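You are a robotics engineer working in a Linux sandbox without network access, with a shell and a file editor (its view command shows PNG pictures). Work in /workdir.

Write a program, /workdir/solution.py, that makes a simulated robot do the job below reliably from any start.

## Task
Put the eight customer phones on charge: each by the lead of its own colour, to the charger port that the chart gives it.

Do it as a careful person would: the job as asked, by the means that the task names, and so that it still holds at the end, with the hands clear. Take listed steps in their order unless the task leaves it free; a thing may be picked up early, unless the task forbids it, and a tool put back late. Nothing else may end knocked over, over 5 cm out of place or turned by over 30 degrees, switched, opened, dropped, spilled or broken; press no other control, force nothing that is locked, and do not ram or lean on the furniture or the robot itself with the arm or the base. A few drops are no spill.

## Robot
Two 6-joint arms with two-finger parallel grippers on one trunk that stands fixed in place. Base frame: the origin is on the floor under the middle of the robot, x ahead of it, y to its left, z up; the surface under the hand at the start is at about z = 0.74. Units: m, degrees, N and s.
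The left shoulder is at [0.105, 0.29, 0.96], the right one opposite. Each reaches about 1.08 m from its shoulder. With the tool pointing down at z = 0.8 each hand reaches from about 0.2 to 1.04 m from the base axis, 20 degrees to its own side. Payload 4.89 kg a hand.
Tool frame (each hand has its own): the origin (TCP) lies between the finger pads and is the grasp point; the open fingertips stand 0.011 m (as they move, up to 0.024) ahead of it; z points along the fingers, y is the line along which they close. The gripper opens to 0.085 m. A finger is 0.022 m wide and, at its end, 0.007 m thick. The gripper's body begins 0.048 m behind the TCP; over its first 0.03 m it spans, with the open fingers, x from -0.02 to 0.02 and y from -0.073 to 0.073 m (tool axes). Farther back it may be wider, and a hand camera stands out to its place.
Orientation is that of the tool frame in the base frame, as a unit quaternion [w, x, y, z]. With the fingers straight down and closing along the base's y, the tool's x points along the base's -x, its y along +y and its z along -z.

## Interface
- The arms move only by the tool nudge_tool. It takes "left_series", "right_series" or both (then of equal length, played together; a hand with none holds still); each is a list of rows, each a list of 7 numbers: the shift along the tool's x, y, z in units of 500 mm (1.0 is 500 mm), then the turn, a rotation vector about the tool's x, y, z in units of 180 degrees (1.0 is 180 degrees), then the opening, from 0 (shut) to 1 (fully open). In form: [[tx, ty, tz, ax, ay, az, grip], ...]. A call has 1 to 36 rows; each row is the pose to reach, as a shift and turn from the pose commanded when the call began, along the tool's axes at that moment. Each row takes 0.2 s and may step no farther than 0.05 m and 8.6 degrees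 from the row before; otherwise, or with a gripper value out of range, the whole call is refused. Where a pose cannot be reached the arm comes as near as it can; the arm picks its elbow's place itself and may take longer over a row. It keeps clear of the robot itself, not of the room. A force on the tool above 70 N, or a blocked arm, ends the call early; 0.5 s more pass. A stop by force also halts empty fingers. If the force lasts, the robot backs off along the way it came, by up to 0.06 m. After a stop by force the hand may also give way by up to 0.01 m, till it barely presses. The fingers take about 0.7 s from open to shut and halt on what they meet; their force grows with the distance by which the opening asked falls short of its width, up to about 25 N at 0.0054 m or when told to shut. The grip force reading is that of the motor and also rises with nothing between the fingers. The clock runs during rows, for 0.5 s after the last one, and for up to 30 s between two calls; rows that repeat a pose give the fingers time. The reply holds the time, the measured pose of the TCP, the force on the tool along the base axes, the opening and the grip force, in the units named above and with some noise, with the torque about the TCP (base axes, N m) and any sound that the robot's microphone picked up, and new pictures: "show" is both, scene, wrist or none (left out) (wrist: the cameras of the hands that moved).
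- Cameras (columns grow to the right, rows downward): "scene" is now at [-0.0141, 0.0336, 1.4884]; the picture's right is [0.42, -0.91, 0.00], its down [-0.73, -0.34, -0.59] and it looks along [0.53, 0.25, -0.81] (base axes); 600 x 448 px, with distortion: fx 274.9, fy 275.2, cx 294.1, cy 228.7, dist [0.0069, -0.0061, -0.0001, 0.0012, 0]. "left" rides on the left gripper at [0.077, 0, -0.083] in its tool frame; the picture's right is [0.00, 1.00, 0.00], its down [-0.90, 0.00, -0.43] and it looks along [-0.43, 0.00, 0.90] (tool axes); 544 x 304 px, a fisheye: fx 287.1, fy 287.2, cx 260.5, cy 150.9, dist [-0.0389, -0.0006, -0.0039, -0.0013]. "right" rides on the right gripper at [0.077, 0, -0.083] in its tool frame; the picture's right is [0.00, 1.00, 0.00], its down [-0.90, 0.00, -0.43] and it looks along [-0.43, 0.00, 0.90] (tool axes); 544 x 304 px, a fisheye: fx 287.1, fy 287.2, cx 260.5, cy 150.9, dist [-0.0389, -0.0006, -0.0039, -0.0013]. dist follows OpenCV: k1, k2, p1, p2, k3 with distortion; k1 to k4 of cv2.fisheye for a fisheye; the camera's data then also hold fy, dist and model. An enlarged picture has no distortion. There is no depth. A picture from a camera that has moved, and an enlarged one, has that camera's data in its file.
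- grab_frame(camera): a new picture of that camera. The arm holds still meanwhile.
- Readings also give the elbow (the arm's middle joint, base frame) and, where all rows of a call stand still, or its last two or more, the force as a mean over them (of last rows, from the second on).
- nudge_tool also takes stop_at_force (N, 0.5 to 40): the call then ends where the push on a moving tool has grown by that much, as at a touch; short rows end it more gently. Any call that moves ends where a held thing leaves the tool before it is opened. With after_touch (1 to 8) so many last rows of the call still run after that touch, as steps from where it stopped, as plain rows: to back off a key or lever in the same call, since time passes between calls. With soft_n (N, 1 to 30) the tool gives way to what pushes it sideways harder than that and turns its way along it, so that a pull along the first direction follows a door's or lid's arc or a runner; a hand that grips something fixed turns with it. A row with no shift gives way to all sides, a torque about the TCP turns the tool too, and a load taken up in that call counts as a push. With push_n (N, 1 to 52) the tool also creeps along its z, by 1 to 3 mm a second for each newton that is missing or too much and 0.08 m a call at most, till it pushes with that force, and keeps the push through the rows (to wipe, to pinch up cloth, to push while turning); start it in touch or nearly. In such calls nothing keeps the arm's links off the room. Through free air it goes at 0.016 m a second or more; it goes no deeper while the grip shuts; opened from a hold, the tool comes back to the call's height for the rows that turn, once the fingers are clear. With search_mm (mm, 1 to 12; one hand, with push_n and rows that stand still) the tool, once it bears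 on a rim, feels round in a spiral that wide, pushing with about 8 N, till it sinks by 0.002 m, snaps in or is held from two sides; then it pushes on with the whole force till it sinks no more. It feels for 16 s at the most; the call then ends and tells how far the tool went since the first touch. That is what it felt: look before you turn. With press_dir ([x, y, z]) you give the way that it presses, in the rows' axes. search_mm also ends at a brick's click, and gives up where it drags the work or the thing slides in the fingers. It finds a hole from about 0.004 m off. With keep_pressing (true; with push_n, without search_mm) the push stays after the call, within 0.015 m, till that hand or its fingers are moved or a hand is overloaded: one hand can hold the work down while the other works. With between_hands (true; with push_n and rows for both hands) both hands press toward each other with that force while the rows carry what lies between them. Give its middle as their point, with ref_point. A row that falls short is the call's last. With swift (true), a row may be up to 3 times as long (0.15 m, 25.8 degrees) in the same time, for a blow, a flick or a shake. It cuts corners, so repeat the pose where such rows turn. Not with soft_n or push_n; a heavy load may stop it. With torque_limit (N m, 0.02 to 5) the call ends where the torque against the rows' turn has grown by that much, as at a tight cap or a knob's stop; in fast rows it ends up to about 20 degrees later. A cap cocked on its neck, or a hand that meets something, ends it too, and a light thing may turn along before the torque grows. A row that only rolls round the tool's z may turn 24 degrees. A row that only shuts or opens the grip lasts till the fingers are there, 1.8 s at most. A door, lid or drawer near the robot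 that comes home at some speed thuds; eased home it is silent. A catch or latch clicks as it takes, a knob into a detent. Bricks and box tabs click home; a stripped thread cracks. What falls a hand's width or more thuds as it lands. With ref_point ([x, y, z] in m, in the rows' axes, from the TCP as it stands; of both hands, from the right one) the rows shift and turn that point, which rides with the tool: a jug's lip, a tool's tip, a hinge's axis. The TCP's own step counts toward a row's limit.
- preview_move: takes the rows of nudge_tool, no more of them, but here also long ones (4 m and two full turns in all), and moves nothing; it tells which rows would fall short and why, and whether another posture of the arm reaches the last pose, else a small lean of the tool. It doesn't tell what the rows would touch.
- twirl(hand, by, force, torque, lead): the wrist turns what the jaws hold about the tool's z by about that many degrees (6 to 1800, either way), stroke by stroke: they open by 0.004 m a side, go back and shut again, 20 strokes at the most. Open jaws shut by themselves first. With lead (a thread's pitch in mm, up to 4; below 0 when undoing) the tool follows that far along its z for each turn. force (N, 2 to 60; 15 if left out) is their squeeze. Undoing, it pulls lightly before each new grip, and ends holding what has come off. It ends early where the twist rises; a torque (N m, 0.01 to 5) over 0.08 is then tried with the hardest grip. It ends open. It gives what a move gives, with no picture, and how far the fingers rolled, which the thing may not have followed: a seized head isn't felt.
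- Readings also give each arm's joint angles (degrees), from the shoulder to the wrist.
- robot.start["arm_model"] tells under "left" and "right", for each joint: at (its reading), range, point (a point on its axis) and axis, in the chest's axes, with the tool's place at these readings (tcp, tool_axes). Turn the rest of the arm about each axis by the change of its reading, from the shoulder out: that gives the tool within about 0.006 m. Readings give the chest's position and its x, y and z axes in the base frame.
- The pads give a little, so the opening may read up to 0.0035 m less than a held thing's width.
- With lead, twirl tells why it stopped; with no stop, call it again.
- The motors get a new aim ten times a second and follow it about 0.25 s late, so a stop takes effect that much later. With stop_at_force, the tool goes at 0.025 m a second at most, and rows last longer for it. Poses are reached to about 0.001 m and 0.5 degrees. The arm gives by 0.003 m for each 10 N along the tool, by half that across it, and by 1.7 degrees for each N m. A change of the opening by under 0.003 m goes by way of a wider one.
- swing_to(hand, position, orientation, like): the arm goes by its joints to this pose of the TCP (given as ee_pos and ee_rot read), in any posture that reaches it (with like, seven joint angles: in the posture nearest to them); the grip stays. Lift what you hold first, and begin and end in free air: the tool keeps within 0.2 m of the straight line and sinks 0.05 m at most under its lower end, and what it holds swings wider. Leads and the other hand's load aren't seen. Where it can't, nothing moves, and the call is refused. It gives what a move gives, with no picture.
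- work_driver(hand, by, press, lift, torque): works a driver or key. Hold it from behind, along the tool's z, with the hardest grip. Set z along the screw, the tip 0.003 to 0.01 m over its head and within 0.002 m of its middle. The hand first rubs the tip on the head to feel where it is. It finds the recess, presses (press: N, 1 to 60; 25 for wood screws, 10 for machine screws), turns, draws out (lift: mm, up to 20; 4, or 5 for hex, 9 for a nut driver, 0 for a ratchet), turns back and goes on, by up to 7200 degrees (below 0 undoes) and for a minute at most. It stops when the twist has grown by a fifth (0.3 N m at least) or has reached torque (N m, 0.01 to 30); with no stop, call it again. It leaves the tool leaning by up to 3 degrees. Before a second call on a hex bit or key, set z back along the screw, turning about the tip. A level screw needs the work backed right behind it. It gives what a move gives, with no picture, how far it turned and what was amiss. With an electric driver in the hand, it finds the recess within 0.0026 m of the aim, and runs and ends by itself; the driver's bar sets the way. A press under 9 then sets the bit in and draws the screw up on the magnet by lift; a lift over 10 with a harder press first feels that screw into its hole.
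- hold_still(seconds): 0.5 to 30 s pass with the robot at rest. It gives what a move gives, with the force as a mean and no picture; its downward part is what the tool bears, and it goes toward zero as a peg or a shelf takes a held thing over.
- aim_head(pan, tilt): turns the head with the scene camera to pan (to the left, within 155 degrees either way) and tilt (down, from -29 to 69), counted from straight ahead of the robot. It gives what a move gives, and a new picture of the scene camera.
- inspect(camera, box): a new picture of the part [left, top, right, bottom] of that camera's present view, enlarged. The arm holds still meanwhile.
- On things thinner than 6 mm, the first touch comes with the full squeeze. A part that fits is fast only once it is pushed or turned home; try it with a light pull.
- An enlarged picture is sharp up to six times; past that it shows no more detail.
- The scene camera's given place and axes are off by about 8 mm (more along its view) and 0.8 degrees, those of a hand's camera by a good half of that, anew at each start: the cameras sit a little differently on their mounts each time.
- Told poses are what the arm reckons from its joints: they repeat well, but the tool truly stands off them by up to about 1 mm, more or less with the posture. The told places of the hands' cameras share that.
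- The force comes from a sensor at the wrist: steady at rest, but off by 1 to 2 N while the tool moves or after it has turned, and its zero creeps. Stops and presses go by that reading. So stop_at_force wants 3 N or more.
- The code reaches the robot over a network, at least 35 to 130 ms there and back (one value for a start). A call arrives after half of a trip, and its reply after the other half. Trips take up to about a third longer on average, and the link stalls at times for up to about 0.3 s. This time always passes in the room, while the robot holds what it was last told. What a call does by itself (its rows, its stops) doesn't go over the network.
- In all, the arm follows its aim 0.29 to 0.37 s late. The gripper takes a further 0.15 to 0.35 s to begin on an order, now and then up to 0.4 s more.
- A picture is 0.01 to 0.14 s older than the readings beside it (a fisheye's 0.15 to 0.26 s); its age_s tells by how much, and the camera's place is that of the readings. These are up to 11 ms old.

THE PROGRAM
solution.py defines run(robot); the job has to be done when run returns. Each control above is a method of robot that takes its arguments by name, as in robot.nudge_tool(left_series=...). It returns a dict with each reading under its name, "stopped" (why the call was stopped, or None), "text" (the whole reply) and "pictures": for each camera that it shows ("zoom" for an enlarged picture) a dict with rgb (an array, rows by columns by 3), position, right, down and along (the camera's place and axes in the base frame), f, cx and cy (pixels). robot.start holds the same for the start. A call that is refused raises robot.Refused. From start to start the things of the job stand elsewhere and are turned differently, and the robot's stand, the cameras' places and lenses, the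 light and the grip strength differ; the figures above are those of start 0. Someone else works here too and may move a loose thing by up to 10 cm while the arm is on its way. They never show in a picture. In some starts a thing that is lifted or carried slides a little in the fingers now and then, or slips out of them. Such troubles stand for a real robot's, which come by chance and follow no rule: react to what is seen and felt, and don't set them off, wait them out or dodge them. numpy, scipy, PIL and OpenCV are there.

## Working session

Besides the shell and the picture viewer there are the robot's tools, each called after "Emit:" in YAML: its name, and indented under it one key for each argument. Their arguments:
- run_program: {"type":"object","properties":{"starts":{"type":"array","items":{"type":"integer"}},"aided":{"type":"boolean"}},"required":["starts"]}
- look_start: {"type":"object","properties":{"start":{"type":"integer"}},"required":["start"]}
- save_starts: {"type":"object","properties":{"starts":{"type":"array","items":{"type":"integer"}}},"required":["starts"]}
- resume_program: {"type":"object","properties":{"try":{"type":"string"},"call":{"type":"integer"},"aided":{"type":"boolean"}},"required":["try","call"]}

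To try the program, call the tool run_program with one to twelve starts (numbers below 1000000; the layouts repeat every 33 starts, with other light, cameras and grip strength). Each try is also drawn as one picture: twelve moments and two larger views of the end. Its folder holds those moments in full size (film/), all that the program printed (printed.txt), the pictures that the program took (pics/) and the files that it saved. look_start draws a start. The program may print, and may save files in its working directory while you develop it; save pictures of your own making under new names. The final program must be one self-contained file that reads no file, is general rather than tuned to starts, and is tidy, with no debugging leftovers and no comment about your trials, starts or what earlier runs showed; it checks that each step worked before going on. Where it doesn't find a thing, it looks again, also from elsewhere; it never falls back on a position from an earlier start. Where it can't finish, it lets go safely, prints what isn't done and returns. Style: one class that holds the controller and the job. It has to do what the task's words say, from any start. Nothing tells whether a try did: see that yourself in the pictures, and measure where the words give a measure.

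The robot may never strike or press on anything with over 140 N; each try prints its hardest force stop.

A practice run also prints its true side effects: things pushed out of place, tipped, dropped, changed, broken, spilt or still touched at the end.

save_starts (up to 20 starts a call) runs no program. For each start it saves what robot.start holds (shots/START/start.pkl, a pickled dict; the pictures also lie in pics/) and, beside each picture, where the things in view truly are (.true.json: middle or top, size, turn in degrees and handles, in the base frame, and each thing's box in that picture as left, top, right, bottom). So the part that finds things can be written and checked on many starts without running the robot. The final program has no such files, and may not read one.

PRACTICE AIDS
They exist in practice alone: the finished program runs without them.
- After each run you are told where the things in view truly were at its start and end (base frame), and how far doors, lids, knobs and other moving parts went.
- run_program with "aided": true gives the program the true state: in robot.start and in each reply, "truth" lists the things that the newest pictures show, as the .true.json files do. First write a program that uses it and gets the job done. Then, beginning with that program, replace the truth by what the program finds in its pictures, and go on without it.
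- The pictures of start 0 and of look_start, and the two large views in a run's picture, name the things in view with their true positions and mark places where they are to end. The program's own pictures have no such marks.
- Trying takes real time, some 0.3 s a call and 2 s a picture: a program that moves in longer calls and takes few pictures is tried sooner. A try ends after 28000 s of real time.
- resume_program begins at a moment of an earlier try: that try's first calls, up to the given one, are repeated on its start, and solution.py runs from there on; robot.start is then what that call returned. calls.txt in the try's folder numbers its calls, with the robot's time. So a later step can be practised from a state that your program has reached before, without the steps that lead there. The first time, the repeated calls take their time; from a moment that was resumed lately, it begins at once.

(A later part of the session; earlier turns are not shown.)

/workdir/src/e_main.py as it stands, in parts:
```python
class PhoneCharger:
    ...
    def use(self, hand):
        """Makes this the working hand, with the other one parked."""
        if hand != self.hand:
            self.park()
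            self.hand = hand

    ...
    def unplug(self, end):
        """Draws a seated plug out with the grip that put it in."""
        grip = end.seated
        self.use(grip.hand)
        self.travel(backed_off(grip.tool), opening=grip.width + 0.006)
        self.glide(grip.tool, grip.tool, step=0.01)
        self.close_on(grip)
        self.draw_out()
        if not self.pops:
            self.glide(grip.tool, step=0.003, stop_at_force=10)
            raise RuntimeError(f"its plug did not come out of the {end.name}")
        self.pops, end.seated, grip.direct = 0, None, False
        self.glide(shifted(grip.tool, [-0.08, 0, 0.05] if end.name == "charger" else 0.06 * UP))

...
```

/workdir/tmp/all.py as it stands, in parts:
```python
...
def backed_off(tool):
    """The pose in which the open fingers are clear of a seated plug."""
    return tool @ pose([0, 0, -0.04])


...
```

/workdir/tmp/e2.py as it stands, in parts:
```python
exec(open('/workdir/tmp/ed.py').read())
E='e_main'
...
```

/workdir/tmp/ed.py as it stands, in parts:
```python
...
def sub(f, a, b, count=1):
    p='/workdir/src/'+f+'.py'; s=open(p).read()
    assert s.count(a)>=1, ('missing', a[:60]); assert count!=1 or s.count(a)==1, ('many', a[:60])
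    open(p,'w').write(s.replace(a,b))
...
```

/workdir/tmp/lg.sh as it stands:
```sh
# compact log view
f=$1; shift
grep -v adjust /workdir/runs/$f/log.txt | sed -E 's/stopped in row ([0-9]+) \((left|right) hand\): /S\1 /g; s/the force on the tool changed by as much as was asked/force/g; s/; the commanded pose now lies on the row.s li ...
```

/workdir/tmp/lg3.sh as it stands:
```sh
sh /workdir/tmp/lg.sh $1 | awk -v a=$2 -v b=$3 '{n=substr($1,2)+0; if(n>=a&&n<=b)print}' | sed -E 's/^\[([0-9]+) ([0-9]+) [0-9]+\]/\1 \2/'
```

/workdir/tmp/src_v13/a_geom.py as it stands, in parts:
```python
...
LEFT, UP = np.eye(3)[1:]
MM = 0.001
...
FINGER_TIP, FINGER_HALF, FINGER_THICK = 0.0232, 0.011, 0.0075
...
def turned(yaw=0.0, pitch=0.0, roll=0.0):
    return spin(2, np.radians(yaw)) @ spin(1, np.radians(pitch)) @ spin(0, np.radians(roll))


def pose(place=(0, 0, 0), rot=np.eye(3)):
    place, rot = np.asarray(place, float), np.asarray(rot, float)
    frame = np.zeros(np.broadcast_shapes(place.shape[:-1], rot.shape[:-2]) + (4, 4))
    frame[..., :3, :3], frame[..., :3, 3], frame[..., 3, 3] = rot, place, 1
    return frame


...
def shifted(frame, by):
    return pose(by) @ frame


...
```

```bash
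cd /workdir; grep -c UNPLUG runs/0[12][0-9]_*/log.txt | grep -v ':0'; sed -n 1,68p src/d_grip.py; grep FLUSH runs/027_*/log.txt | cut -c1-200; grep -h END runs/027_*/log.txt | cut -c1-300
```

```text
runs/011_start7/log.txt:2
runs/012_start2/log.txt:2
runs/012_start21/log.txt:2
runs/012_start23/log.txt:2
runs/012_start25/log.txt:3
runs/012_start29/log.txt:2
runs/012_start3/log.txt:2
runs/013_start107/log.txt:2
runs/013_start112/log.txt:2
runs/013_start114/log.txt:3
runs/013_start124/log.txt:2
runs/014_start2/log.txt:3
runs/014_start25/log.txt:2
runs/014_start3/log.txt:2
runs/015_start157/log.txt:2
runs/015_start160/log.txt:2
runs/015_start163/log.txt:2
runs/016_start58/log.txt:2
runs/017_start193/log.txt:3
runs/021_start257/log.txt:2
runs/021_start270/log.txt:2
runs/021_start272/log.txt:3
runs/023_start287/log.txt:2
runs/026_start331/log.txt:2
runs/027_start360/log.txt:82
# ---------------------------------------------------------------- grips

def finger_reach(opening):
    """How far the fingertips stand ahead of the TCP; they swing on links."""
    return FINGER_TIP - 0.057 + np.sqrt(0.057 ** 2 - (opening / 2 - 0.007) ** 2)


def finger_corners(opening):
    reach = opening / 2 + FINGER_THICK
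    return grid([-FINGER_HALF, FINGER_HALF], [-reach, reach], [FINGER_TIP])


def breadth(shape, roll):
    """How broad a plug's body is when rolled by so many degrees."""
    sin, cos = abs(np.sin(np.radians(roll))), abs(np.cos(np.radians(roll)))
    return shape.width * cos + shape.thick * sin - 2 * shape.round * np.minimum(sin, cos)


def skew_of(held):
    """The plug's roll between the pads: 0 where they pinch its narrow sides."""
    return np.degrees(np.arctan2(-held[1, 2], held[1, 1]))


def steady_skew(shape, skew):
    """The nearest roll at which the pads lie on two flats of the body rather than on corners."""
    if shape.width == shape.thick:
        return skew
    off = (skew - np.array([0, 43, -43, 90]) + 90) % 180 - 90
    return skew - min(off - np.clip(off, [-11, -7, -7, -11], [11, 7, 7, 11]), key=abs)


def squeezed(shape, held, width=None):
    """The hold, with the plug rolled onto the pair of flats that fits pads this far apart."""
    if shape.width == shape.thick:
        return held
    rests, slack = np.array([0, 48, -48, 90]), np.array([15, 5, 5, 2])
    off = (skew_of(held) - rests + 90) % 180 - 90
    misfit = abs(breadth(shape, rests) - width) / MM if width else (0.05, 0, 0, 0)
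    best = (misfit + abs(off) / 90).argmin()
    return held @ pose(rot=turned(roll=(np.clip(off, -slack, slack) - off)[best]))


def grips_of(shape, plug, swivel):
    """Ways to pinch a lying plug's body from its sides, as deeply as the desk allows.

    The slope is the tool's angle to the plug. A swivelled tool stands askew over the plug,
    which the closing fingers then turn; they ride over it unless they stand low beside its tip.
    """
    roll = np.degrees(np.arctan2(plug[2, 1], plug[2, 2]))
    steady, grips = steady_skew(shape, roll), []
    slopes = [slope for slope in SLOPES if not swivel or slope > 66 + 0.6 * abs(swivel)]
    for skew, slope, side in product({roll} if swivel else {roll, steady}, slopes, (1, -1)):
        level = plug @ pose(rot=turned(roll=-skew))
        width, depth = breadth(shape, skew), breadth(shape, skew + 90)
        rot = turned(pitch=90 + slope) @ turned(180 if side > 0 else 0)
        sin, cos = np.sin(np.radians(slope)), abs(np.cos(np.radians(slope)))
        setback = shape.setback + np.clip(slope - 90, 0, 25) / 5 * MM
        end = [-setback - FINGER_HALF * sin, 0, FINGER_HALF * cos - depth / 2 - 2 * MM]
        own = pose(end - FINGER_TIP * rot[:, 2], rot)
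        lift = max(0.6 * MM - out_of(level @ own, finger_corners(width + 0.008))[:, 2].min(), 0)
        tool, middle = level @ shifted(own, lift * UP), out_of(plug, [-shape.length / 2, 0, 0])
        grips.append(Record(
            tool=pose(middle, turned(swivel)) @ shifted(tool, -middle),
            held=np.linalg.inv(tool) @ plug, slope=slope, side=side, skew=skew, swivel=swivel,
            width=width + 0.026 * abs(np.sin(np.radians(swivel))),
            flaw=max(lift / MM - 2.6, 0) + abs(skew - steady) / 4 + abs(swivel) / 10))
    return grips

runs/027_start287/log.txt:[139 259 529] FLUSH blue phone (-0.5 -0.1 0.4 | -0.2 0.2 -0.6) (-0.1 -1.1 2.1 | -0.8 0.7 -1.3)
runs/027_start287/log.txt:[299 583 1098] FLUSH orange phone (-1.0 0.2 -0.2 | -0.1 1.2 -0.5) (-1.4 0.5 0.3 | -0.4 2.8 -1.5)
runs/027_start287/log.txt:[355 711 1398] FLUSH purple phone (-0.6 -0.3 -2.9 | -0.3 -0.7 -2.4) (0.1 1.4 -2.8 | -0.5 -0.8 -3.9)
runs/027_start287/log.txt:[396 793 1593] FLUSH pink phone (-3.7 1.1 0.2 | 0.1 0.1 0.3) (-0.4 0.3 0.7 | 0.2 0.4 0.8)
runs/027_start360/log.txt:[411 729 1280] FLUSH white phone (-3.2 0.8 -0.1 | -0.3 0.1 0.3) (1.1 0.5 0.6 | 0.3 0.3 1.2)
runs/027_start360/log.txt:[486 883 1605] FLUSH purple phone (-3.4 -0.6 -1.0 | -0.1 -0.1 0.7) (-0.5 0.5 -1.3 | -0.1 -0.1 0.3)
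runs/027_start367/log.txt:[92 163 341] FLUSH red phone (-1.3 0.5 -1.0 | -0.2 0.3 -0.2) (3.7 0.7 -0.2 | -0.3 1.1 -0.1)
runs/027_start367/log.txt:[228 484 996] FLUSH yellow charger (-0.9 -3.4 1.0 | 0.1 0.4 2.3) (-0.8 -3.4 1.1 | 0.1 0.4 2.6)
runs/027_start367/log.txt:[247 521 1057] FLUSH yellow phone (-0.6 0.3 -0.4 | 0.0 0.6 0.1) (1.5 0.4 -0.4 | -0.0 0.8 -0.1)
runs/027_start367/log.txt:[297 617 1260] FLUSH green phone (-0.5 -0.7 -0.0 | 0.3 0.1 -0.2) (-0.3 0.0 -0.1 | 0.4 1.1 -0.7)
runs/027_start367/log.txt:[373 774 1615] FLUSH orange phone (-0.5 -0.7 0.2 | -0.3 -0.2 -1.1) (-0.6 0.0 0.5 | -0.6 -0.3 -2.2)
runs/027_start369/log.txt:[512 1023 2090] FLUSH pink phone (-0.7 -0.3 2.2 | -0.0 0.0 -0.5) (-0.1 -0.1 2.6 | -0.0 0.0 -0.3)
runs/027_start371/log.txt:[443 882 1743] FLUSH pink phone (-1.2 0.1 -1.0 | -0.6 0.3 0.5) (-0.9 0.0 -0.3 | -0.1 0.5 1.0)
runs/027_start378/log.txt:[143 254 521] FLUSH blue phone (-0.6 0.2 -0.6 | -0.2 0.6 0.3) (4.2 0.3 0.4 | -0.2 0.4 0.0)
runs/027_start378/log.txt:[195 364 724] FLUSH yellow phone (-0.8 0.6 -0.4 | 0.5 0.4 0.4) (-0.8 1.4 -0.3 | 0.5 1.1 0.2)
runs/027_start378/log.txt:[297 566 1054] FLUSH white phone (-0.4 -0.5 -0.5 | -0.1 -0.0 -0.8) (-0.3 -0.4 -0.8 | -0.1 0.1 -2.3)
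runs/027_start378/log.txt:[350 686 1272] FLUSH orange phone (-0.6 0.9 0.3 | -0.3 0.3 -0.0) (1.0 0.4 -0.5 | -0.4 0.9 0.9)
runs/027_start378/log.txt:[387 762 1421] FLUSH purple phone (-1.3 -0.2 -0.5 | -0.3 0.4 0.7) (-1.1 -0.2 -0.5 | -0.1 0.7 1.8)
runs/027_start378/log.txt:[427 848 1605] FLUSH pink phone (-0.4 0.6 0.3 | 0.1 -0.2 0.5) (1.1 -0.1 0.6 | -0.3 0.5 1.2)
runs/027_start382/log.txt:[89 152 331] FLUSH red phone (-0.4 0.0 0.2 | -0.4 0.8 0.2) (3.0 1.2 1.0 | -0.3 1.4 0.2)
runs/027_start382/log.txt:[431 859 1701] FLUSH pink phone (-1.0 0.3 -0.0 | -0.6 0.4 1.0) (0.0 -0.1 0.1 | -1.0 1.0 2.6)
runs/027_start384/log.txt:[226 428 885] FLUSH green charger (-1.0 -0.3 -1.3 | 0.4 0.2 -0.4) (-0.8 -0.2 -1.5 | 0.3 -0.4 -0.1)
runs/027_start384/log.txt:[356 685 1389] FLUSH purple phone (-1.1 -1.0 0.9 | -0.3 0.1 -1.3) (-1.1 -0.8 1.5 | -0.8 -0.1 -3.2)
runs/027_start385/log.txt:[204 384 762] FLUSH yellow phone (-0.6 -0.3 -0.1 | -0.0 0.6 -0.7) (-0.5 0.0 0.2 | -0.1 1.6 -2.0)
runs/027_start385/log.txt:[255 485 952] FLUSH green phone (-1.6 -0.1 0.3 | 0.1 0.2 -0.3) (-1.7 0.0 -0.3 | 0.2 0.9 -0.4)
runs/027_start385/log.txt:[433 861 1675] FLUSH purple phone (-1.2 -0.2 -0.2 | -0.3 0.1 0.5) (-0.9 -0.4 -1.0 | 0.2 -0.0 1.3)
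runs/027_start387/log.txt:[378 786 1419] FLUSH purple phone (-0.5 0.0 0.1 | 0.3 0.8 -0.8) (-0.0 -0.0 -0.0 | 0.4 1.6 -1.9)
runs/027_start390/log.txt:[193 385 733] FLUSH yellow phone (-2.1 -0.1 0.4 | 0.4 0.2 -0.3) (-1.6 0.7 -0.2 | 0.5 0.7 -0.5)
runs/027_start391/log.txt:[413 862 1590] FLUSH green phone (-0.9 -1.0 -0.3 | -0.1 0.0 -0.8) (-0.7 -0.8 -0.2 | 0.4 0.3 -1.4)
runs/027_start391/log.txt:[537 1128 2121] FLUSH purple phone (-0.5 -0.7 -0.0 | 0.1 0.2 -1.4) (0.1 -0.2 0.1 | -0.1 0.6 -3.3)
runs/027_start391/log.txt:[589 1239 2367] FLUSH pink phone (-0.5 0.8 -0.6 | -0.5 -0.1 0.6) (-0.5 0.8 -0.6 | -0.1 -0.3 1.1)
[417 809 1645] END seated 16 pics 118 real 1645 lay:puph |809|
[1527 2320 3985] END seated 15 pics 660 real 3985 lay:blph UNPLUG:blch T:no_free_way_for UNPLUG:blch T:no_free_way_for UNPLUG:blch T:no_free_way_for UNPLUG:blch T:no_free_way_for UNPLUG:blch T:no_free_way_for UNPLUG:blch T:no_free_way_for UNPLUG:blch T:no_free_way_for UNPLUG:blch T:no_free_way_for U
[487 989 2057] END seated 16 pics 125 real 2057 T:the_arm_did_not MISS:yech MISS:yech T:it_has_shifted_in T:the_arm_did_not T:the_arm_did_not T:the_arm_did_not |989|
[530 1040 2129] END seated 16 pics 143 real 2129 T:it_has_shifted_in lay:reph lay:reph lay:reph lay:blph lay:blph T:the_arm_did_not MISS:grch lay:puph lay:puph |1040|
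[456 898 1777] END seated 16 pics 123 real 1777 lay:reph lay:reph lay:blph RIDER:grch |898|
[440 863 1636] END seated 16 pics 117 real 1636 lay:whph lay:orph |863|
[452 879 1749] END seated 16 pics 129 real 1749 lay:grph lay:grph lay:grph |879|
[414 779 1610] END seated 16 pics 118 real 1610 MISS:grch |779|
[550 1087 2149] END seated 16 pics 149 real 2149 lay:blph lay:whph lay:puph CABLE:pich T:the_fingers_did_not CABLE:pich lay:pica lay:piph |1087|
[431 879 1652] END seated 16 pics 121 real 1652 lay:reph lay:reph lay:reph lay:blph |879|
[427 831 1625] END seated 16 pics 126 real 1625 |831|
[614 1265 2424] END seated 16 pics 173 real 2424 T:the_fingers_did_not lay:reph T:it_slipped_out_of lay:reph lay:reph lay:reph lay:reph lay:blph MISS:blph T:it_has_shifted_in lay:blph T:the_fingers_did_not T:the_fingers_did_not T:the_fingers_did_not |1265|
```

```bash
cd /workdir; sh tmp/lg3.sh 027_start390 183 197 | cut -c1-200; grep seen runs/027_start390/log.txt; sh tmp/lg3.sh 027_start384 216 228 | cut -c1-200; grep seen runs/027_start384/log.txt
```

```text
183 364 measured [58, 59] (-152.0 -31.2 5.3 | -147 -1 70) 0.95
183 364 GRIP phone left direct 1 slope 50 side 1 width 10 open 24 crowd 0.00 flaw 0.0 skew 70 sw 0 cost 4.0
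184 365 mv l 2 (-130.2 -16.9 41.7 | 33 40 0) err [0.6 0.4 0.3] F [-3. 0.2 0.6] w 24.4 
185 367 mv l 4 (-130.8 -17.4 25.1 | 33 41 0) err [ 0. -0.1 -0.3] F [-2.7 0.1 0.9] w 24.4 
186 368 mv l 1 (-130.7 -17.4 25.3 | 33 41 0) err [ 0.1 -0.1 -0.1] F [-2.4 -0.6 1.4] w 10.4 
187 370 mv l 3 (-113.3 -6.5 67.5 | 33 41 0) err [-0.2 -0.4 -0. ] F [-3. -0.1 0.3] w 10.4 
188 376 mv l 25 (136.3 31.6 214.0 | 144 -50 0) err [ 0. -0.7 -1.1] F [-1.6 0.3 2.9] w 10.4 
189 376 hold v60 (-0.1 -0.3 -0.1 | -0.3 -0.2 0.0) 0.89 0.89 n1
190 378 mv l 6 (127.2 39.0 160.0 | 145 -50 -1) err [0.5 0.1 1. ] F [-0.6 -0.3 4.3] w 10.4 
191 382 mv l 17 (126.5 38.3 149.5 | 144 -50 -0) err [ 0.6 -0.9 9.5] F [0. 0.1 2.4] w 10.4 heard: snap S17 force
191 382 PUSH True calls 2 (-2.1 -0.1 0.4 | 0.4 0.2 -0.3)
192 384 mv l 10 (127.5 38.5 148.8 | 144 -51 -1) err [ 1. 0.2 13.4] F [-0.3 0.2 6.4] w 10.4 S10 force
193 385 mv l 1 (127.5 38.5 148.8 | 144 -51 -1) err [0. 0. 0.] F [-0.7 -0.1 6.2] w 10.4 
193 385 FLUSH yellow phone (-2.1 -0.1 0.4 | 0.4 0.2 -0.3) (-1.6 0.7 -0.2 | 0.5 0.7 -0.5)
194 388 mv l 1 (127.9 38.5 150.3 | 144 -51 -1) err [ 0.4 -0. 1.5] F [-0.1 0.7 2.8] w 16.8 
195 389 mv l 2 (151.6 20.0 171.0 | 144 -50 -1) err [-0.7 0.1 -3.1] F [-0.6 0.4 -0.3] w 17.1 
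196 390 mv l 5 (187.3 -14.7 233.2 | 138 -39 -1) err [-0.5 0. -0.1] F [-0.7 0.1 0.1] w 17.1 
196 390 DONE yellow
197 390 scene v61
197 390 ===== green
197 390 spotted v45 w17 0.94(-121.8 198.8 5.0 | -95 0 -0) 0.96(-84.4 194.6 5.0 | -96 0 90)
197 390 spotted v45 w13 0.96(-84.1 195.9 5.0 | -95 0 0) 0.61(-114.2 223.7 5.0 | 61 0 90) 0.56(-78.1 231.8 5.0 | 67 0 90)
197 390 spotted v26 w17 0.93(-121.0 197.4 5.0 | -92 0 0) 0.73(-85.5 194.7 5.0 | -98 0 0) 0.49(-123.5 236.9 5.0 | 109 0 90)
197 390 spotted v26 w13 0.93(-82.8 194.9 5.0 | -92 0 0) 0.58(-102.3 375.4 5.0 | 57 0 90) 0.51(-78.6 230.8 5.0 | 72 0 90)
197 390 line up green charger (-121.8 198.8 5.0 | -95 0 -0)
[425 825 1618] seen 1.00 1.00 1.00 1.00 1.00 1.00 1.00 1.00 1.00 0.95 1.00 1.00 1.00 1.00 1.00 1.00 v125
216 410 mv l 1 (-19.6 43.1 96.8 | -1 -39 -1) err [-0.2 0.5 -2.1] F [ 2.4 -1.9 3.3] w 16.8 
217 411 mv l 4 (-19.7 42.5 109.7 | -1 -39 -1) err [-0.3 -0.1 -1.2] F [ 0.5 0.2 -0.4] w 16.8 
217 411 PUSH False calls 6 (-21.1 3.6 2.3 | 0.9 1.3 0.9)
218 411 miss v63
219 416 mv l 18 (-17.0 45.4 99.8 | -1 -38 -0) err [-0.1 0. 0.4] F [-0.1 -0.8 1.7] w 16.8 
220 417 mv l 4 (-41.1 45.6 118.8 | -0 -38 -0) err [ 0.7 -0.3 -0.1] F [ 0.1 0.1 -0.2] w 16.8 
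221 417 hold v64 (0.0 0.0 -0.1 | -0.2 -0.2 -0.0) 0.97 0.97 n1
222 419 mv l 5 (-16.4 45.8 100.6 | -1 -38 0) err [-0.7 0.3 0.2] F [-0.3 0.3 0.6] w 16.8 
223 422 mv l 16 (-15.8 45.5 92.9 | -1 -38 0) err [-1.1 0.3 11.5] F [ 0. 0. -2.4] w 16.8 S13 force
224 425 mv l 13 (-15.8 45.7 89.8 | -2 -38 0) err [-0. 0.2 15.9] F [-4.6 -1. 7.1] w 16.8 heard: snap S12 force
224 425 PUSH True calls 3 (-1.0 -0.3 -0.0 | 0.4 0.2 -0.4)
225 427 mv l 10 (-15.9 45.6 89.5 | -2 -38 0) err [-0.1 -0.1 12.7] F [-6.9 -2.3 9.3] w 16.8 S9 force
226 428 mv l 1 (-15.4 45.7 89.8 | -1 -37 -0) err [0.5 0.1 0.3] F [-7. -1. 8.9] w 16.8 
226 428 FLUSH green charger (-1.0 -0.3 -1.3 | 0.4 0.2 -0.4) (-0.8 -0.2 -1.5 | 0.3 -0.4 -0.1)
227 430 mv l 1 (-15.5 45.4 89.9 | -1 -37 -0) err [-0.1 -0.3 0.1] F [-0.9 -1.6 -0.6] w 23.6 
228 431 mv l 2 (-39.5 46.2 119.3 | -1 -37 -0) err [ 0.2 -0.2 -2.3] F [ 0.3 -0.6 -0.4] w 23.6 
[412 776 1606] seen 1.00 1.00 1.00 0.77 1.00 1.00 1.00 0.99 1.00 1.00 1.00 1.00 1.00 0.87 1.00 0.84 v117
```

```bash
cd /workdir; cat tmp/t6.py; python tmp/t6.py 3 544 027_start390:123,124,125
```

```text
exec(open('tmp/env.py').read())
# python tmp/t6.py cols size RUN:n,n ...   plain views
ims=[]; S=int(sys.argv[2])
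for a in sys.argv[3:]:
    d,ns=a.split(':')
    for n in map(int,ns.split(',')):
        v=LV(d,n); im=cv2.resize(v.rgb[...,::-1].astype(np.uint8),(S,S),interpolation=cv2.INTER_CUBIC); cv2.putText(im,d[9:]+':%d'%n,(3,14),0,.5,(0,255,0),1); ims.append(im)
mont(ims,'tmp/a.png',int(sys.argv[1]),1)
```

View /workdir/tmp/a.png

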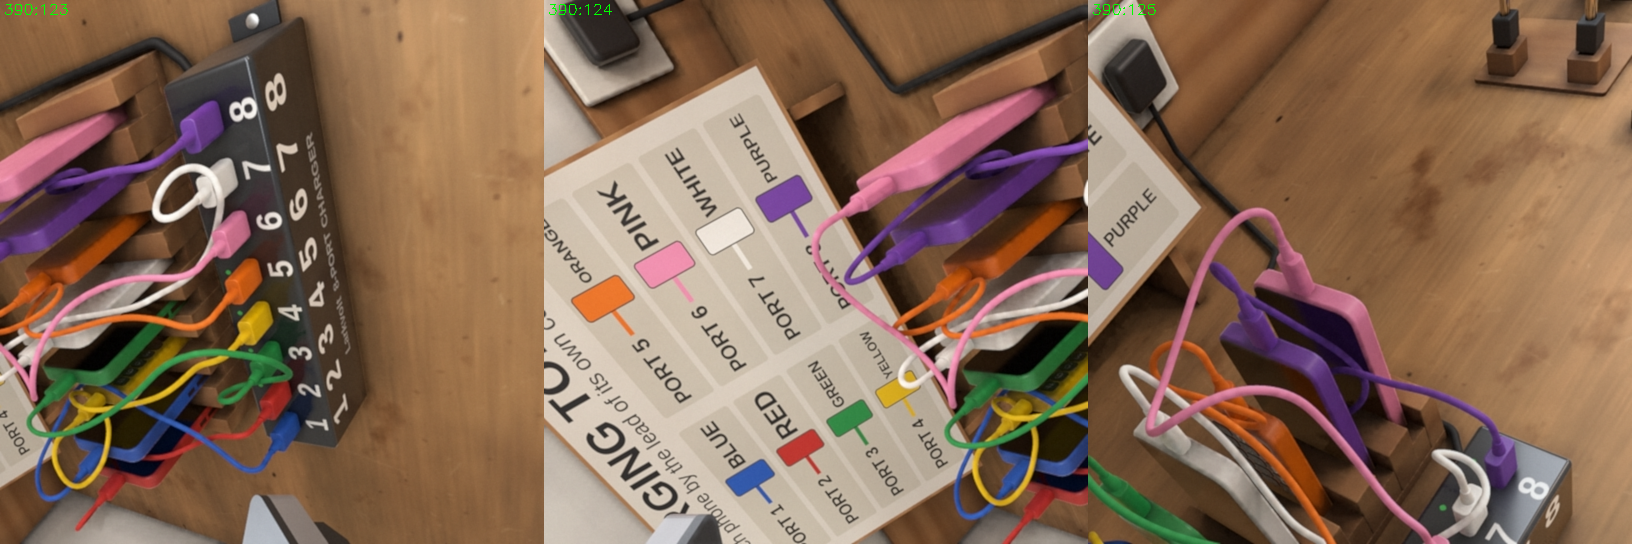

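```bash
cd /workdir; for r in 027_start367 027_start369; do grep -B4 -A3 "TROUBLE.*did not arrive" runs/$r/log.txt | cut -c1-330; echo; done
```

```text
[151 283 574]   mv l 1 (12.8 261.2 24.0 | 60 0 0) err [ 0.  -0.1  0.2] F [-1.5  2.7 -4.1] w 17.2 
[151 283 574] lay out
[152 285 579]   mv l 3 (12.6 261.3 74.3 | 60 0 0) err [-0.3 -0.   0.3] F [-1.3  2.2 -5.1] w 17.2 
[153 287 584]   mv l 42 (13.2 262.2 180.2 | 60 -19 -5) err [234.6 346.4 145.6] F [-0.9  2.2 -3.4] w 0.0 stopped in row 7 (left hand): the held thing left the tool; the commanded pose is now the measured one
[153 287 584] TROUBLE RuntimeError: the arm did not arrive (stopped in row 7 (left hand): the held thing left the tool; the commanded pose is now the measured one)
[154 289 585]   mv l 1 (12.9 261.4 180.7 | 60 -19 -5) err [-0.3 -0.8  0.5] F [-1.1  2.4 -3.2] w 24.9 
[155 290 586]   mv l 3 (6.1 254.3 228.1 | 60 -19 -5) err [ 0.5 -0.2 -0.2] F [-1.1  2.3 -3.5] w 24.9 
[156 293 590]   mv l 14 (87.6 251.3 291.6 | -2 24 9) err [ 0.4 -0.3 -0.2] F [-1.7 -0.5 -4.8] w 85.1 
--
[423 874 1819]   mv l 1 (190.4 -74.3 27.3 | 35 29 0) err [ 0.1 -0.1  0.4] F [-2.6  2.5 -1.8] w 29.3 
[423 874 1819] lay out
[424 876 1824]   mv l 3 (203.3 -65.8 73.2 | 35 29 0) err [ 0.3 -0.3 -0.2] F [-1.8  1.9 -5. ] w 29.3 
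[425 880 1832]   mv l 60 (211.1 -61.5 314.7 | 78 26 1) err [319.6  64.4 277.2] F [-2.   4.8 -4.7] w 0.0 heard: thud stopped in row 14 (left hand): the held thing left the tool; the commanded pose is now the measured one
[425 880 1832] TROUBLE RuntimeError: the arm did not arrive (stopped in row 14 (left hand): the held thing left the tool; the commanded pose is now the measured one)
[426 881 1834]   mv l 1 (210.9 -62.0 315.2 | 78 26 1) err [-0.2 -0.5  0.5] F [-1.6  4.5 -4.6] w 47.5 
[427 882 1835]   mv l 3 (214.3 -47.9 362.4 | 78 26 1) err [-0.1 -0.1  1. ] F [-1.5  4.2 -5. ] w 47.5 
[428 884 1837]   mv l 5 (214.6 -4.0 294.8 | 83 22 9) err [-0.7 -0.3  0.4] F [-1.5  3.7 -5. ] w 85.1 
--
[436 900 1860]   mv l 1 (201.1 -95.4 26.3 | -69 31 0) err [0.3 0.  0.1] F [-0.8 -3.2 -3.4] w 16.7 
[436 900 1861] landing 190
[437 901 1865]   mv l 3 (207.2 -111.1 71.9 | -69 31 0) err [ 0.2 -0.2  0.2] F [-0.6 -3.  -4.4] w 16.7 
[438 904 1869]   mv l 59 (215.7 -125.7 210.9 | -51 16 14) err [262.5 -81.6  94.3] F [ 1.3 -2.3 -5.9] w 0.0 heard: thud stopped in row 7 (left hand): the held thing left the tool; the commanded pose is now the measured one
[438 904 1869] TROUBLE RuntimeError: the arm did not arrive (stopped in row 7 (left hand): the held thing left the tool; the commanded pose is now the measured one)
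[439 905 1870]   mv l 1 (213.5 -127.9 213.3 | -51 16 14) err [-2.2 -2.1  2.4] F [-0.3 -2.7 -3.4] w 24.9 
[440 906 1871]   mv l 3 (215.4 -137.3 258.5 | -51 16 14) err [ 0.1 -0.2 -0.3] F [-0.4 -2.7 -3.5] w 24.9 
[441 908 1873]   mv l 4 (208.0 -146.0 298.2 | -55 15 11) err [-0.1 -0.1 -0. ] F [-0.3 -2.9 -3.4] w 84.7 
--
[476 979 2037] DONE pink
[477 979 2039] scene v119
[477 979 2039] CHECK pops 0
[478 981 2042]   mv l 17 (-169.4 -41.1 164.0 | -3 -52 34) err [ -91.8  111.4 -149.5] F [ 0.7 -1.3 -2.6] w 84.7 stops so far: 1 stopped in row 9 (left hand): the arm was blocked (arm near the robot's body); the commanded pose is now the measured one
[478 981 2042] TROUBLE RuntimeError: the arm did not arrive (stopped in row 9 (left hand): the arm was blocked (arm near the robot's body); the commanded pose is now the measured one)
[479 983 2043]   mv l 6 (-219.7 -62.6 222.1 | -10 -39 22) err [ 0.5 -0.2  0.1] F [ 0.6 -1.5 -2.5] w 85.1 stops so far: 1
[479 983 2043] ===== red
[479 983 2043] DONE red

[223 410 766]   mv l 1 (126.8 171.1 25.3 | -77 -11 0) err [-0.6  0.  -0.1] F [-7.  -4.  -2.7] w 16.7 
[223 410 766] lay out
[224 412 773]   mv l 3 (124.7 176.9 74.1 | -77 -11 0) err [-0.5 -0.2 -0.6] F [-5.9 -4.3 -5.2] w 16.7 
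[225 415 780]   mv l 47 (124.5 181.9 329.5 | -81 10 16) err [250.2 233.5 293.3] F [-5.4 -3.  -7. ] w 0.0 heard: thud stopped in row 12 (left hand): the held thing left the tool; the commanded pose is now the measured one
[225 415 780] TROUBLE RuntimeError: the arm did not arrive (stopped in row 12 (left hand): the held thing left the tool; the commanded pose is now the measured one)
[226 416 782]   mv l 1 (122.8 180.4 331.9 | -81 10 16) err [-1.7 -1.5  2.4] F [-6.2 -4.4 -4.5] w 24.8 
[227 418 783]   mv l 3 (117.4 175.4 377.6 | -80 10 16) err [ 0.5  0.4 -0.2] F [-6.3 -4.  -5.3] w 24.8 
[228 419 784]   mv l 5 (115.8 156.9 303.5 | -82 9 8) err [ 0.1 -0.1 -0.1] F [-6.  -4.1 -4.6] w 85.1 
```

```bash
cd /workdir; grep -c "was blocked" runs/0[12][0-9]_*/log.txt | grep -v ':0'; cat tmp/main.py; cat mk.sh; cat > tmp/e1.py <<'EOF'
exec(open('/workdir/tmp/ed.py').read())
sub('e_main','''        """Draws a seated plug out with the grip that put it in."""
        grip = end.seated
        self.use(grip.hand)
''','''        """Draws a seated plug out with the grip that put it in, tipped if the arm needs room."""
        grip, tips = end.seated, np.arange(-18, 19, 3)
        self.use(grip.hand)
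        tools = shifted(grip.tool @ pose([0, 0, FINGER_TIP], turned(pitch=tips))
                        @ pose([0, 0, -FINGER_TIP]), abs(tips)[:, None] / 8 * MM * UP)
        room = self.room(self.hand, np.array([tools, backed_off(tools)]), grip.width + 0.006)[0]
        tool = tools[(np.minimum(room, 0).min(0) / MM - abs(tips) / 10).argmax()]
        grip.tool, grip.held = tool, np.linalg.inv(tool) @ grip.tool @ grip.held
''')
EOF
python tmp/e1.py; sed -n 120,160p src/a_geom.py
```

```text
runs/018_start240/log.txt:1
runs/021_start265/log.txt:2
runs/021_start270/log.txt:1
runs/027_start367/log.txt:2
LIMIT = 2600
def after_lead(job, pair):
    if job.robot.n > getattr(job, 'shot', 0): v = job.look(np.array([0.02, 0.0, 0.1]), 0.3, 'scene'); job.log('scene v%d' % v.n); job.shot = job.robot.n
def main(job):
    try: job.run()
    except TimeoutError: job.log('TIMEOUT'); job.notes.append('TIMEOUT')
    v = job.look(np.array((0.05, 0, 0.1)), 0.2, 'scene'); job.log('final scene v%d' % v.n); job.notes.append('|%.0f|' % job.reading['clock'])
cd /workdir; cat src/[a-z]_*.py > tmp/all.py; cat tmp/all.py "$@" > solution.py; python -m py_compile solution.py; rm -rf __pycache__
    return rot


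def turned(yaw=0.0, pitch=0.0, roll=0.0):
    return spin(2, np.radians(yaw)) @ spin(1, np.radians(pitch)) @ spin(0, np.radians(roll))


def pose(place=(0, 0, 0), rot=np.eye(3)):
    place, rot = np.asarray(place, float), np.asarray(rot, float)
    frame = np.zeros(np.broadcast_shapes(place.shape[:-1], rot.shape[:-2]) + (4, 4))
    frame[..., :3, :3], frame[..., :3, 3], frame[..., 3, 3] = rot, place, 1
    return frame


def twist(six):
    """The pose given by a shift and a rotation vector."""
    six = np.asarray(six, float)
    return pose(six[..., :3], Rotation.from_rotvec(six[..., 3:]).as_matrix())


def shifted(frame, by):
    return pose(by) @ frame


def into(frame, points):
    """Outer points in the frame's own coordinates."""
    return (np.asarray(points) - frame[:3, 3]) @ frame[:3, :3]


def out_of(frame, points):
    return np.asarray(points) @ frame[:3, :3].T + frame[:3, 3]


def carried(frames, points):
    """The same points in each of many frames."""
    return points @ np.swapaxes(frames[..., :3, :3], -1, -2) + frames[..., None, :3, 3]


def apart(a, b):
    """The distance and the angle (degrees) between two poses."""
    turn = Rotation.from_matrix(a[:3, :3].T @ b[:3, :3]).magnitude()
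```

```bash
cd /workdir; ls -t tmp/*.py | head -40; grep -l "mount\[" tmp/*.py | xargs ls -t | head; grep -B3 -A1 "was blocked" runs/018_start240/log.txt runs/021_start265/log.txt runs/021_start270/log.txt | cut -c1-260; grep calibrated runs/027_start390/log.txt; sed -n 241,305p src/e_main.py
```

```text
tmp/e1.py
tmp/u1.py
tmp/all.py
tmp/e2.py
tmp/c7.py
tmp/c6.py
tmp/main.py
tmp/pt.py
tmp/c5.py
tmp/c4.py
tmp/c3.py
tmp/c2.py
tmp/c1.py
tmp/pm.py
tmp/clean.py
tmp/tidy2.py
tmp/tidy1.py
tmp/t32b.py
tmp/sim.py
tmp/f11.py
tmp/f10.py
tmp/f9.py
tmp/f8.py
tmp/f7.py
tmp/fake.py
tmp/f6.py
tmp/x3.py
tmp/f5.py
tmp/f4.py
tmp/f3.py
tmp/f2.py
tmp/fing.py
tmp/f1.py
tmp/miss.py
tmp/e.py
tmp/t33.py
tmp/slide.py
tmp/resume.py
tmp/t32.py
tmp/t31.py
tmp/all.py
tmp/clean.py
tmp/sim.py
tmp/fake.py
tmp/resume.py
runs/018_start240/log.txt-[315 622 1089]   mv l 17 (94.5 -18.8 168.2 | 5 -87 -5) err [ 0.6 -0.  12.9] F [-1.5 -0.6  1.8] w 8.4 stopped in row 15 (left hand): the force on the tool changed by as much as was asked; the commanded pose now lies on the row's line, 
runs/018_start240/log.txt-[316 624 1095]   mv l 12 (93.9 -18.5 167.5 | 9 -88 -9) err [-0.6  0.3 15.9] F [-1.8 -0.5  2.7] w 8.4 stopped in row 10 (left hand): the force on the tool changed by as much as was asked; the commanded pose now lies on the row's line, 
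runs/018_start240/log.txt-[317 626 1097]   mv l 3 (94.1 -17.1 169.7 | 5 -86 -5) err [ 0.3 -0.1 -0.7] F [0.  0.2 0.4] w 8.4 
runs/018_start240/log.txt:[318 639 1130]   mv l 3 (89.8 -16.5 161.5 | 21 -88 -21) err [-4.1  0.4 -8.9] F [-1.2  0.2  1.5] w 8.4 the left tool went since the first touch: [-0.0041, 0.0003, -0.0068] the left forearm leant on something, up to 74 N heard: snap har
runs/018_start240/log.txt-[318 639 1130] PUSH True calls 9 (0.6 3.0 0.2 | 0.5 0.3 -2.4)
--
runs/021_start265/log.txt-[430 814 1458]   mv l 15 (92.9 -127.4 169.9 | 28 -76 6) err [-0.3  0.6 14.3] F [-0.9 -0.2  2.9] w 10.8 stopped in row 13 (left hand): the force on the tool changed by as much as was asked; the commanded pose now lies on the row's line
runs/021_start265/log.txt-[431 818 1463]   mv l 16 (93.2 -131.6 169.7 | 27 -76 7) err [ 0.  -0.  14.1] F [-0.3  0.4  3. ] w 10.8 stopped in row 14 (left hand): the force on the tool changed by as much as was asked; the commanded pose now lies on the row's line
runs/021_start265/log.txt-[432 819 1466]   mv l 3 (92.9 -130.8 170.1 | 26 -75 8) err [-0.3 -1.  -0.6] F [ 0.2 -0.2  0.1] w 10.8 
runs/021_start265/log.txt:[433 835 1507]   mv l 3 (87.3 -134.1 164.1 | 31 -82 1) err [-5.9 -4.3 -6.6] F [0.8 0.4 1.4] w 10.8 the left tool went since the first touch: [-0.0053, -0.0047, -0.0054] the left forearm leant on something, up to 73 N hardest press of 
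runs/021_start265/log.txt:[434 838 1514]   mv l 12 (84.1 -136.0 164.9 | 34 -82 -1) err [-3.2 -1.9 17.5] F [ 2.3  3.3 -1.1] w 10.8 the left forearm leant on something, up to 76 N hardest press of base, trunk or arm so far: 70 N stops so far: 2 stopped in row 9 
runs/021_start265/log.txt-[435 840 1520]   mv l 7 (83.4 -131.0 166.1 | 36 -82 -4) err [-0.7 -3.   1.2] F [-0.3 -1.3  0.3] w 10.8 the left forearm leant on something, up to 4 N hardest press of base, trunk or arm so far: 70 N stops so far: 2 stopped in row 7 (l
--
runs/021_start270/log.txt-[639 1152 2276]   mv l 15 (-21.0 42.6 92.7 | -5 -65 8) err [ 0.2 -0.5 15.3] F [-0.2  0.4  2. ] w 17.3 stopped in row 10 (left hand): the force on the tool changed by as much as was asked; the commanded pose now lies on the row's line,
runs/021_start270/log.txt-[640 1153 2279]   mv l 3 (-21.1 43.3 94.1 | -5 -64 7) err [ 0.1  0.2 -0.7] F [ 0.4 -0.2 -0.3] w 17.3 
runs/021_start270/log.txt-[641 1163 2300]   mv l 3 (-24.7 40.4 84.3 | -4 -69 7) err [ -3.5  -2.8 -10.5] F [ 0.4 -0.5 -0.9] w 0.0 the left tool went since the first touch: [-0.0035, -0.0033, -0.0083] stopped in row 3 (left hand): the held thing left the tool; t
runs/021_start270/log.txt:[642 1167 2306]   mv l 13 (-24.8 40.9 90.1 | -5 -70 7) err [-0.1  0.5 24.8] F [-1.1 -0.3 -0.6] w 0.0 the left forearm leant on something, up to 105 N hardest press of base, trunk or arm so far: 105 N stops so far: 1 stopped in row 11 
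runs/021_start270/log.txt-[643 1168 2308]   mv l 4 (-24.8 41.0 105.3 | -4 -70 7) err [0.  0.1 0.2] F [-0.4  0.5 -0.3] w 0.0 hardest press of base, trunk or arm so far: 105 N stops so far: 1
[20 26 59] calibrated right (577.7 253.9 740.3 | 0.0 0.0 0.0) (1.9 -3.0 -0.9 | 0.3 -0.0 -0.0)
[37 48 105] calibrated left (578.0 254.3 740.1 | 0.0 0.0 0.0) (2.3 3.1 5.5 | -0.2 0.1 0.2)
    def look(self, point, radius, camera=None):
        """An enlarged picture round a point. A hand's camera is placed by its tool's reading."""
        camera = camera or self.hand
        lens, station, mount = self.lenses[camera], self.station[camera], self.mount[camera]
        eye = self.told(camera) @ HAND_CAMERA if camera in HANDS else view_of(lens).told
        ray = into(eye @ mount, out_of(station, point))
        size = np.array(lens["rgb"].shape[1::-1])
        half = int(np.clip(lens["f"] * np.arctan(radius / np.linalg.norm(ray)), 45, size[1] / 2))
        corner = np.clip(lens_pixel(lens, ray), half, size - half).astype(int) - half
        box = np.append(corner, corner + 2 * half).tolist()
        view = view_of(self.call("inspect", camera=camera, box=box)["pictures"]["zoom"])
        view.told, view.frame = eye, np.linalg.inv(station) @ eye @ mount
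        return view

    def look_at_desk(self, point, radius):
        """A picture in which the leads' colours are labelled."""
        view = self.look(point, radius)
        solids = [box_corners(box) for box in FURNITURE + self.phones() + self.seated_plugs()]
        solids += [out_of(self.tool(), grid([-0.012, 0.012], [side * self.width() / 2, side * (
            self.width() / 2 + 0.009)], [-0.04, finger_reach(self.width())])) for side in (-1, 1)]
        view.hidden = hidden_pixels(view, solids) | beyond_desk(view)
        view.colours = label_colours(view, self.table)
        view.labels = view.colours * ~view.hidden
        return view

    def viewpoint(self, hand, point, sights, distance, field, then=None):
        """The cost and tool pose of the handiest view of a point along one of these lines."""
        count = 4000
        yaw, bearing = self.random.uniform(-180, 180, (2, count))
        rots = (turned(bearing, 65 * self.random.random(count)) @ turned(yaw) @ FINGERS_DOWN)
        for k, near in enumerate((self.tool(hand), self.tool(hand) if then is None else then)):
            rots[k::6] = near[:3, :3] @ Rotation.from_rotvec(
                self.random.normal(0, 0.12, rots[k::6, 0].shape)).as_matrix()
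        sights = sights[self.random.integers(len(sights), size=count)]
        rays = (sights[:, None] @ rots)[:, 0]
        seen = (abs(rays[:, 0] + 0.3) < field[0]) & (abs(rays[:, 1]) < field[1]) & (rays[:, 2] > 0)
        frames = pose(point - distance * sights - rots @ HAND_CAMERA[:3, 3], rots)[seen]
        room, tangle = self.room(hand, frames, FULL_OPENING, shy=True)
        cost = self.effort(hand, frames) + 80 * tangle + np.where(room < 0.008, np.inf, 0)
        if then is not None:
            cost += 1.2 * self.effort(hand, frames, then)
        return cost.min(), frames[cost.argmin()]

    def sights(self, least, most, bearing=(-180, 180)):
        """Random lines of sight that slant from the vertical by so many degrees."""
        draw = self.random.uniform
        return turned(draw(*bearing, 200), -draw(least, most, 200)) @ -UP

    def survey(self, spot, slants=((0, 8), (0, 20), (0, 35))):
        """Pictures a part of the desk from above and remembers it."""
        options = []
        for hand, slant in product(self.calibrated, slants):
            cost, frame = self.viewpoint(hand, spot, self.sights(*slant), 0.4, (0.05, 0.2))
            options.append((cost + slant[1] / 8 + 8 * (hand != self.hand), hand, frame))
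        cost, hand, frame = min(options, key=lambda option: option[0])
        if np.isinf(cost):
            return None
        self.use(hand)
        self.travel(frame, opening=FULL_OPENING)
        view = self.look_at_desk(spot, 0.17)
        view.spot = spot
        elsewhere = [old for old in self.surveys if np.linalg.norm(old.spot - spot) > 0.04]
        self.surveys = [view, *elsewhere]
        return view
```

```bash
cd /workdir; grep -c "leant on" runs/0[12][0-9]_*/log.txt | grep -v ':0'; cat tmp/resume.py
```

```text
runs/017_start183/log.txt:4
runs/018_start240/log.txt:3
runs/021_start265/log.txt:4
runs/021_start270/log.txt:1
runs/021_start272/log.txt:2
runs/023_start283/log.txt:2
runs/027_start385/log.txt:5
runs/027_start391/log.txt:3
def P6(t): a=[float(x) for x in t.replace('|','').split()]; return pose(np.array(a[:3])/1000,Rotation.from_rotvec(np.radians(a[3:])).as_matrix())
def TP(t): a=[float(x) for x in t.replace('|','').split()]; return pose(np.array(a[:3])/1000,turned(*a[3:]))@pose(rot=FINGERS_DOWN)
def restore(job, cal):
    for h, s, m in cal: job.station[h], job.mount[h] = P6(s), P6(m)
    job.station['scene'] = job.station['left']; job.calibrated = ['right', 'left']; job.hand = 'left'
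    answers = [list(COLOURS), 'blue red green yellow orange pink white purple'.split()]
    job.read_colours = lambda *a: answers.pop(); job.read_job()
    for c in ('left', 'right', 'scene'): job.lenses[c] = job.robot.grab_frame(camera=c)['pictures'][c]
```

```bash
cd /workdir; for r in 023_start283 027_start385 027_start391; do echo $r; grep -B9 -A2 "leant on" runs/$r/log.txt | sed -E 's/stopped in row ([0-9]+) \(left hand\): the force on the tool changed.*/S\1 force/; s/ +/ /g' | cut -c1-300; done
```

```text
023_start283
[350 731 1083] survey [-0.04 -0.29 0. ] 96
[350 731 1083] spotted v96 w17 0.89(4.6 -414.1 5.0 | -72 0 0) 0.67(-134.1 -122.1 5.0 | 122 0 90)
[350 731 1083] spotted v96 w13 0.71(-134.1 -122.5 5.0 | 122 0 90) 0.66(6.9 -412.7 5.0 | -68 0 0) 0.42(-2.5 -391.0 5.0 | -73 0 90)
[350 731 1083] line up purple charger (4.6 -414.1 5.0 | -72 0 0)
[351 734 1086] mv l 10 (-88.5 -408.8 78.5 | 118 36 7) err [-0.1 0. 0.7] F [-5.9 -0.2 -4.7] w 41.3 
[353 738 1091] mv l 11 (-10.9 -365.3 64.3 | 108 48 1) err [-0.1 -0.2 0.6] F [-6. -0.2 -5. ] w 31.2 
[354 738 1094] measured [97, 98] (5.1 -415.0 4.7 | -74 -2 -4) 0.96
[354 738 1094] GRIP charger left direct 1 slope 42 side 1 width 17 open 31 crowd 0.00 flaw 0.7 skew -4 sw 0 cost 1.4
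[355 740 1098] mv l 2 (-4.0 -387.5 40.4 | 107 50 0) err [-1.1 0.3 0.5] F [-5.6 -0.1 -4.5] w 31.2 
[356 742 1105] mv l 4 (-1.7 -388.0 29.6 | 106 51 -1) err [ 1.2 -0.2 5.7] F [-6.1 -0.8 -4.5] w 31.2 the left forearm leant on something, up to 42 N hardest press of base, trunk or arm so far: 41 N
[356 742 1105] TROUBLE RuntimeError: the fingers did not get down beside it
[357 743 1109] mv l 2 (-9.0 -365.1 61.8 | 106 50 -0) err [-0.2 -0.6 -6.2] F [-5.9 -0.4 -5. ] w 31.2 the left forearm leant on something, up to 49 N hardest press of base, trunk or arm so far: 47 N
[358 746 1111] mv l 9 (13.6 -329.8 295.1 | 98 22 -9) err [0.2 0. 0.8] F [-5.4 0. -4.6] w 85.1 hardest press of base, trunk or arm so far: 47 N
[359 746 1113] survey [-0. -0.39 0. ] 99
027_start385
[448 887 1720] mv l 5 (182.9 -210.1 300.1 | -122 14 14) err [-0.1 -0.3 -0.4] F [-2.8 -3.6 -1.5] w 85.2 
[449 887 1721] survey [ 0.22 -0.2 0. ] 123
[449 887 1722] spotted v123 w17 0.89(129.7 -151.7 5.0 | 138 0 0) 0.96(291.0 -68.0 5.0 | 79 0 90)
[449 887 1722] spotted v123 w13 0.96(290.6 -69.2 5.0 | 80 0 0) 0.64(127.4 -155.4 5.0 | 146 0 90) 0.50(281.3 -104.0 5.0 | -118 0 90)
[449 887 1722] line up pink phone (290.6 -69.2 5.0 | 80 0 0)
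[449 887 1722] GRIP None
[450 891 1727] mv l 9 (270.9 -251.6 69.9 | -145 35 -0) err [-0.5 0.6 -0.2] F [-4.6 -3.3 -0.6] w 34.8 
[450 891 1727] GRIP cable left direct 0 slope 125 side -1 width 24 open 34 crowd 0.00 flaw 4.0 skew 0 sw -40 cost 13.1
[451 892 1730] mv l 2 (285.7 -241.6 41.8 | -145 35 -0) err [-0.7 -0. -0.1] F [-3.9 -3.2 -1. ] w 34.8 
[452 894 1734] mv l 4 (286.4 -241.7 26.9 | -145 35 -0) err [ 0. -0.1 1. ] F [-4.1 -2.9 -0.6] w 34.8 the left forearm leant on something, up to 8 N
[453 896 1741] mv l 7 (287.6 -241.9 28.4 | -144 35 1) err [ 1.2 -0.3 7.5] F [-0.1 0.6 -0.3] w 34.8 the left forearm leant on something, up to 32 N
[454 898 1746] mv l 1 (288.8 -241.7 30.5 | -144 36 1) err [ 2.4 -0.1 9.6] F [-0.7 0.1 -1. ] w 0.0 the left forearm leant on something, up to 40 N
[454 898 1746] TROUBLE RuntimeError: the fingers did not close on it
[455 899 1752] mv l 1 (287.6 -242.0 29.2 | -144 35 0) err [-1.2 -0.3 -1.3] F [ 0.8 -0.6 0. ] w 31.9 the left forearm leant on something, up to 40 N
[456 900 1756] mv l 3 (272.2 -251.0 65.1 | -145 35 0) err [-1.2 1.3 -9.4] F [-0.5 -0.7 -0.2] w 31.9 the left forearm leant on something, up to 31 N
[457 903 1759] mv l 9 (221.4 -300.8 288.7 | -144 25 8) err [-0.2 -0.4 -0.5] F [ 0.1 0.5 -0.3] w 85.2 
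[458 903 1761] survey [ 0.29 -0.24 0. ] 124
027_start391
[579 1217 2313] measured [152, 153] (-133.3 -86.0 4.7 | 166 2 -53) 0.98
[579 1217 2314] GRIP phone left direct 1 slope 79 side 1 width 11 open 25 crowd 0.00 flaw 0.9 skew -53 sw 0 cost 3.9
[580 1220 2316] mv l 2 (-117.9 -89.6 41.1 | -14 9 -0) err [-0.3 0.3 -0.1] F [-1.5 0.2 0.6] w 25.0 
[581 1221 2318] mv l 4 (-117.4 -89.8 25.3 | -14 9 -0) err [0.2 0.1 0.1] F [-1.4 0.6 0.6] w 25.0 
[582 1223 2320] mv l 1 (-117.4 -89.8 25.2 | -14 9 -0) err [ 0.2 0.1 -0. ] F [-1.9 0.5 0.6] w 10.9 
[583 1224 2324] mv l 3 (-112.4 -90.5 74.4 | -14 9 -0) err [ 0.3 0.5 -0.4] F [-1.6 0.6 -0.2] w 10.9 
[584 1229 2339] mv l 20 (85.4 -138.4 206.2 | 36 -79 2) err [ 0.7 0. -0.8] F [-0.7 0.1 -1. ] w 10.9 
[585 1229 2341] hold v154 (0.1 -0.0 -0.1 | -3.2 0.2 -0.2) 0.96 0.96 n3
[586 1231 2346] mv l 5 (93.3 -130.6 170.9 | 36 -79 -2) err [-0.2 -0.5 0.1] F [ 0.1 0.2 -0.9] w 10.9 
[587 1235 2358] mv l 15 (94.2 -129.7 162.0 | 38 -79 -4) err [ 0.1 -0.2 7.8] F [ 0.3 -0.2 0.9] w 10.9 the left forearm leant on something, up to 5 N heard: snap S15 force
[587 1235 2358] PUSH True calls 2 (-0.5 0.8 -0.6 | -0.5 -0.1 0.6)
[588 1238 2365] mv l 9 (93.8 -129.5 161.8 | 41 -80 -7) err [-0.4 0.2 12.3] F [ 2.4 0.4 17.4] w 10.9 the left forearm leant on something, up to 39 N hardest press of base, trunk or arm so far: 38 N
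[589 1239 2367] mv l 1 (94.0 -129.5 161.9 | 40 -80 -6) err [0.2 0. 0.1] F [0.5 0.3 2.5] w 10.9 the left forearm leant on something, up to 38 N hardest press of base, trunk or arm so far: 38 N
[589 1239 2367] FLUSH pink phone (-0.5 0.8 -0.6 | -0.5 -0.1 0.6) (-0.5 0.8 -0.6 | -0.1 -0.3 1.1)
[590 1241 2370] mv l 1 (93.8 -129.2 160.9 | 40 -80 -6) err [-0. 0.3 -0.9] F [ 0.2 0. -0.1] w 18.2 hardest press of base, trunk or arm so far: 38 N
```

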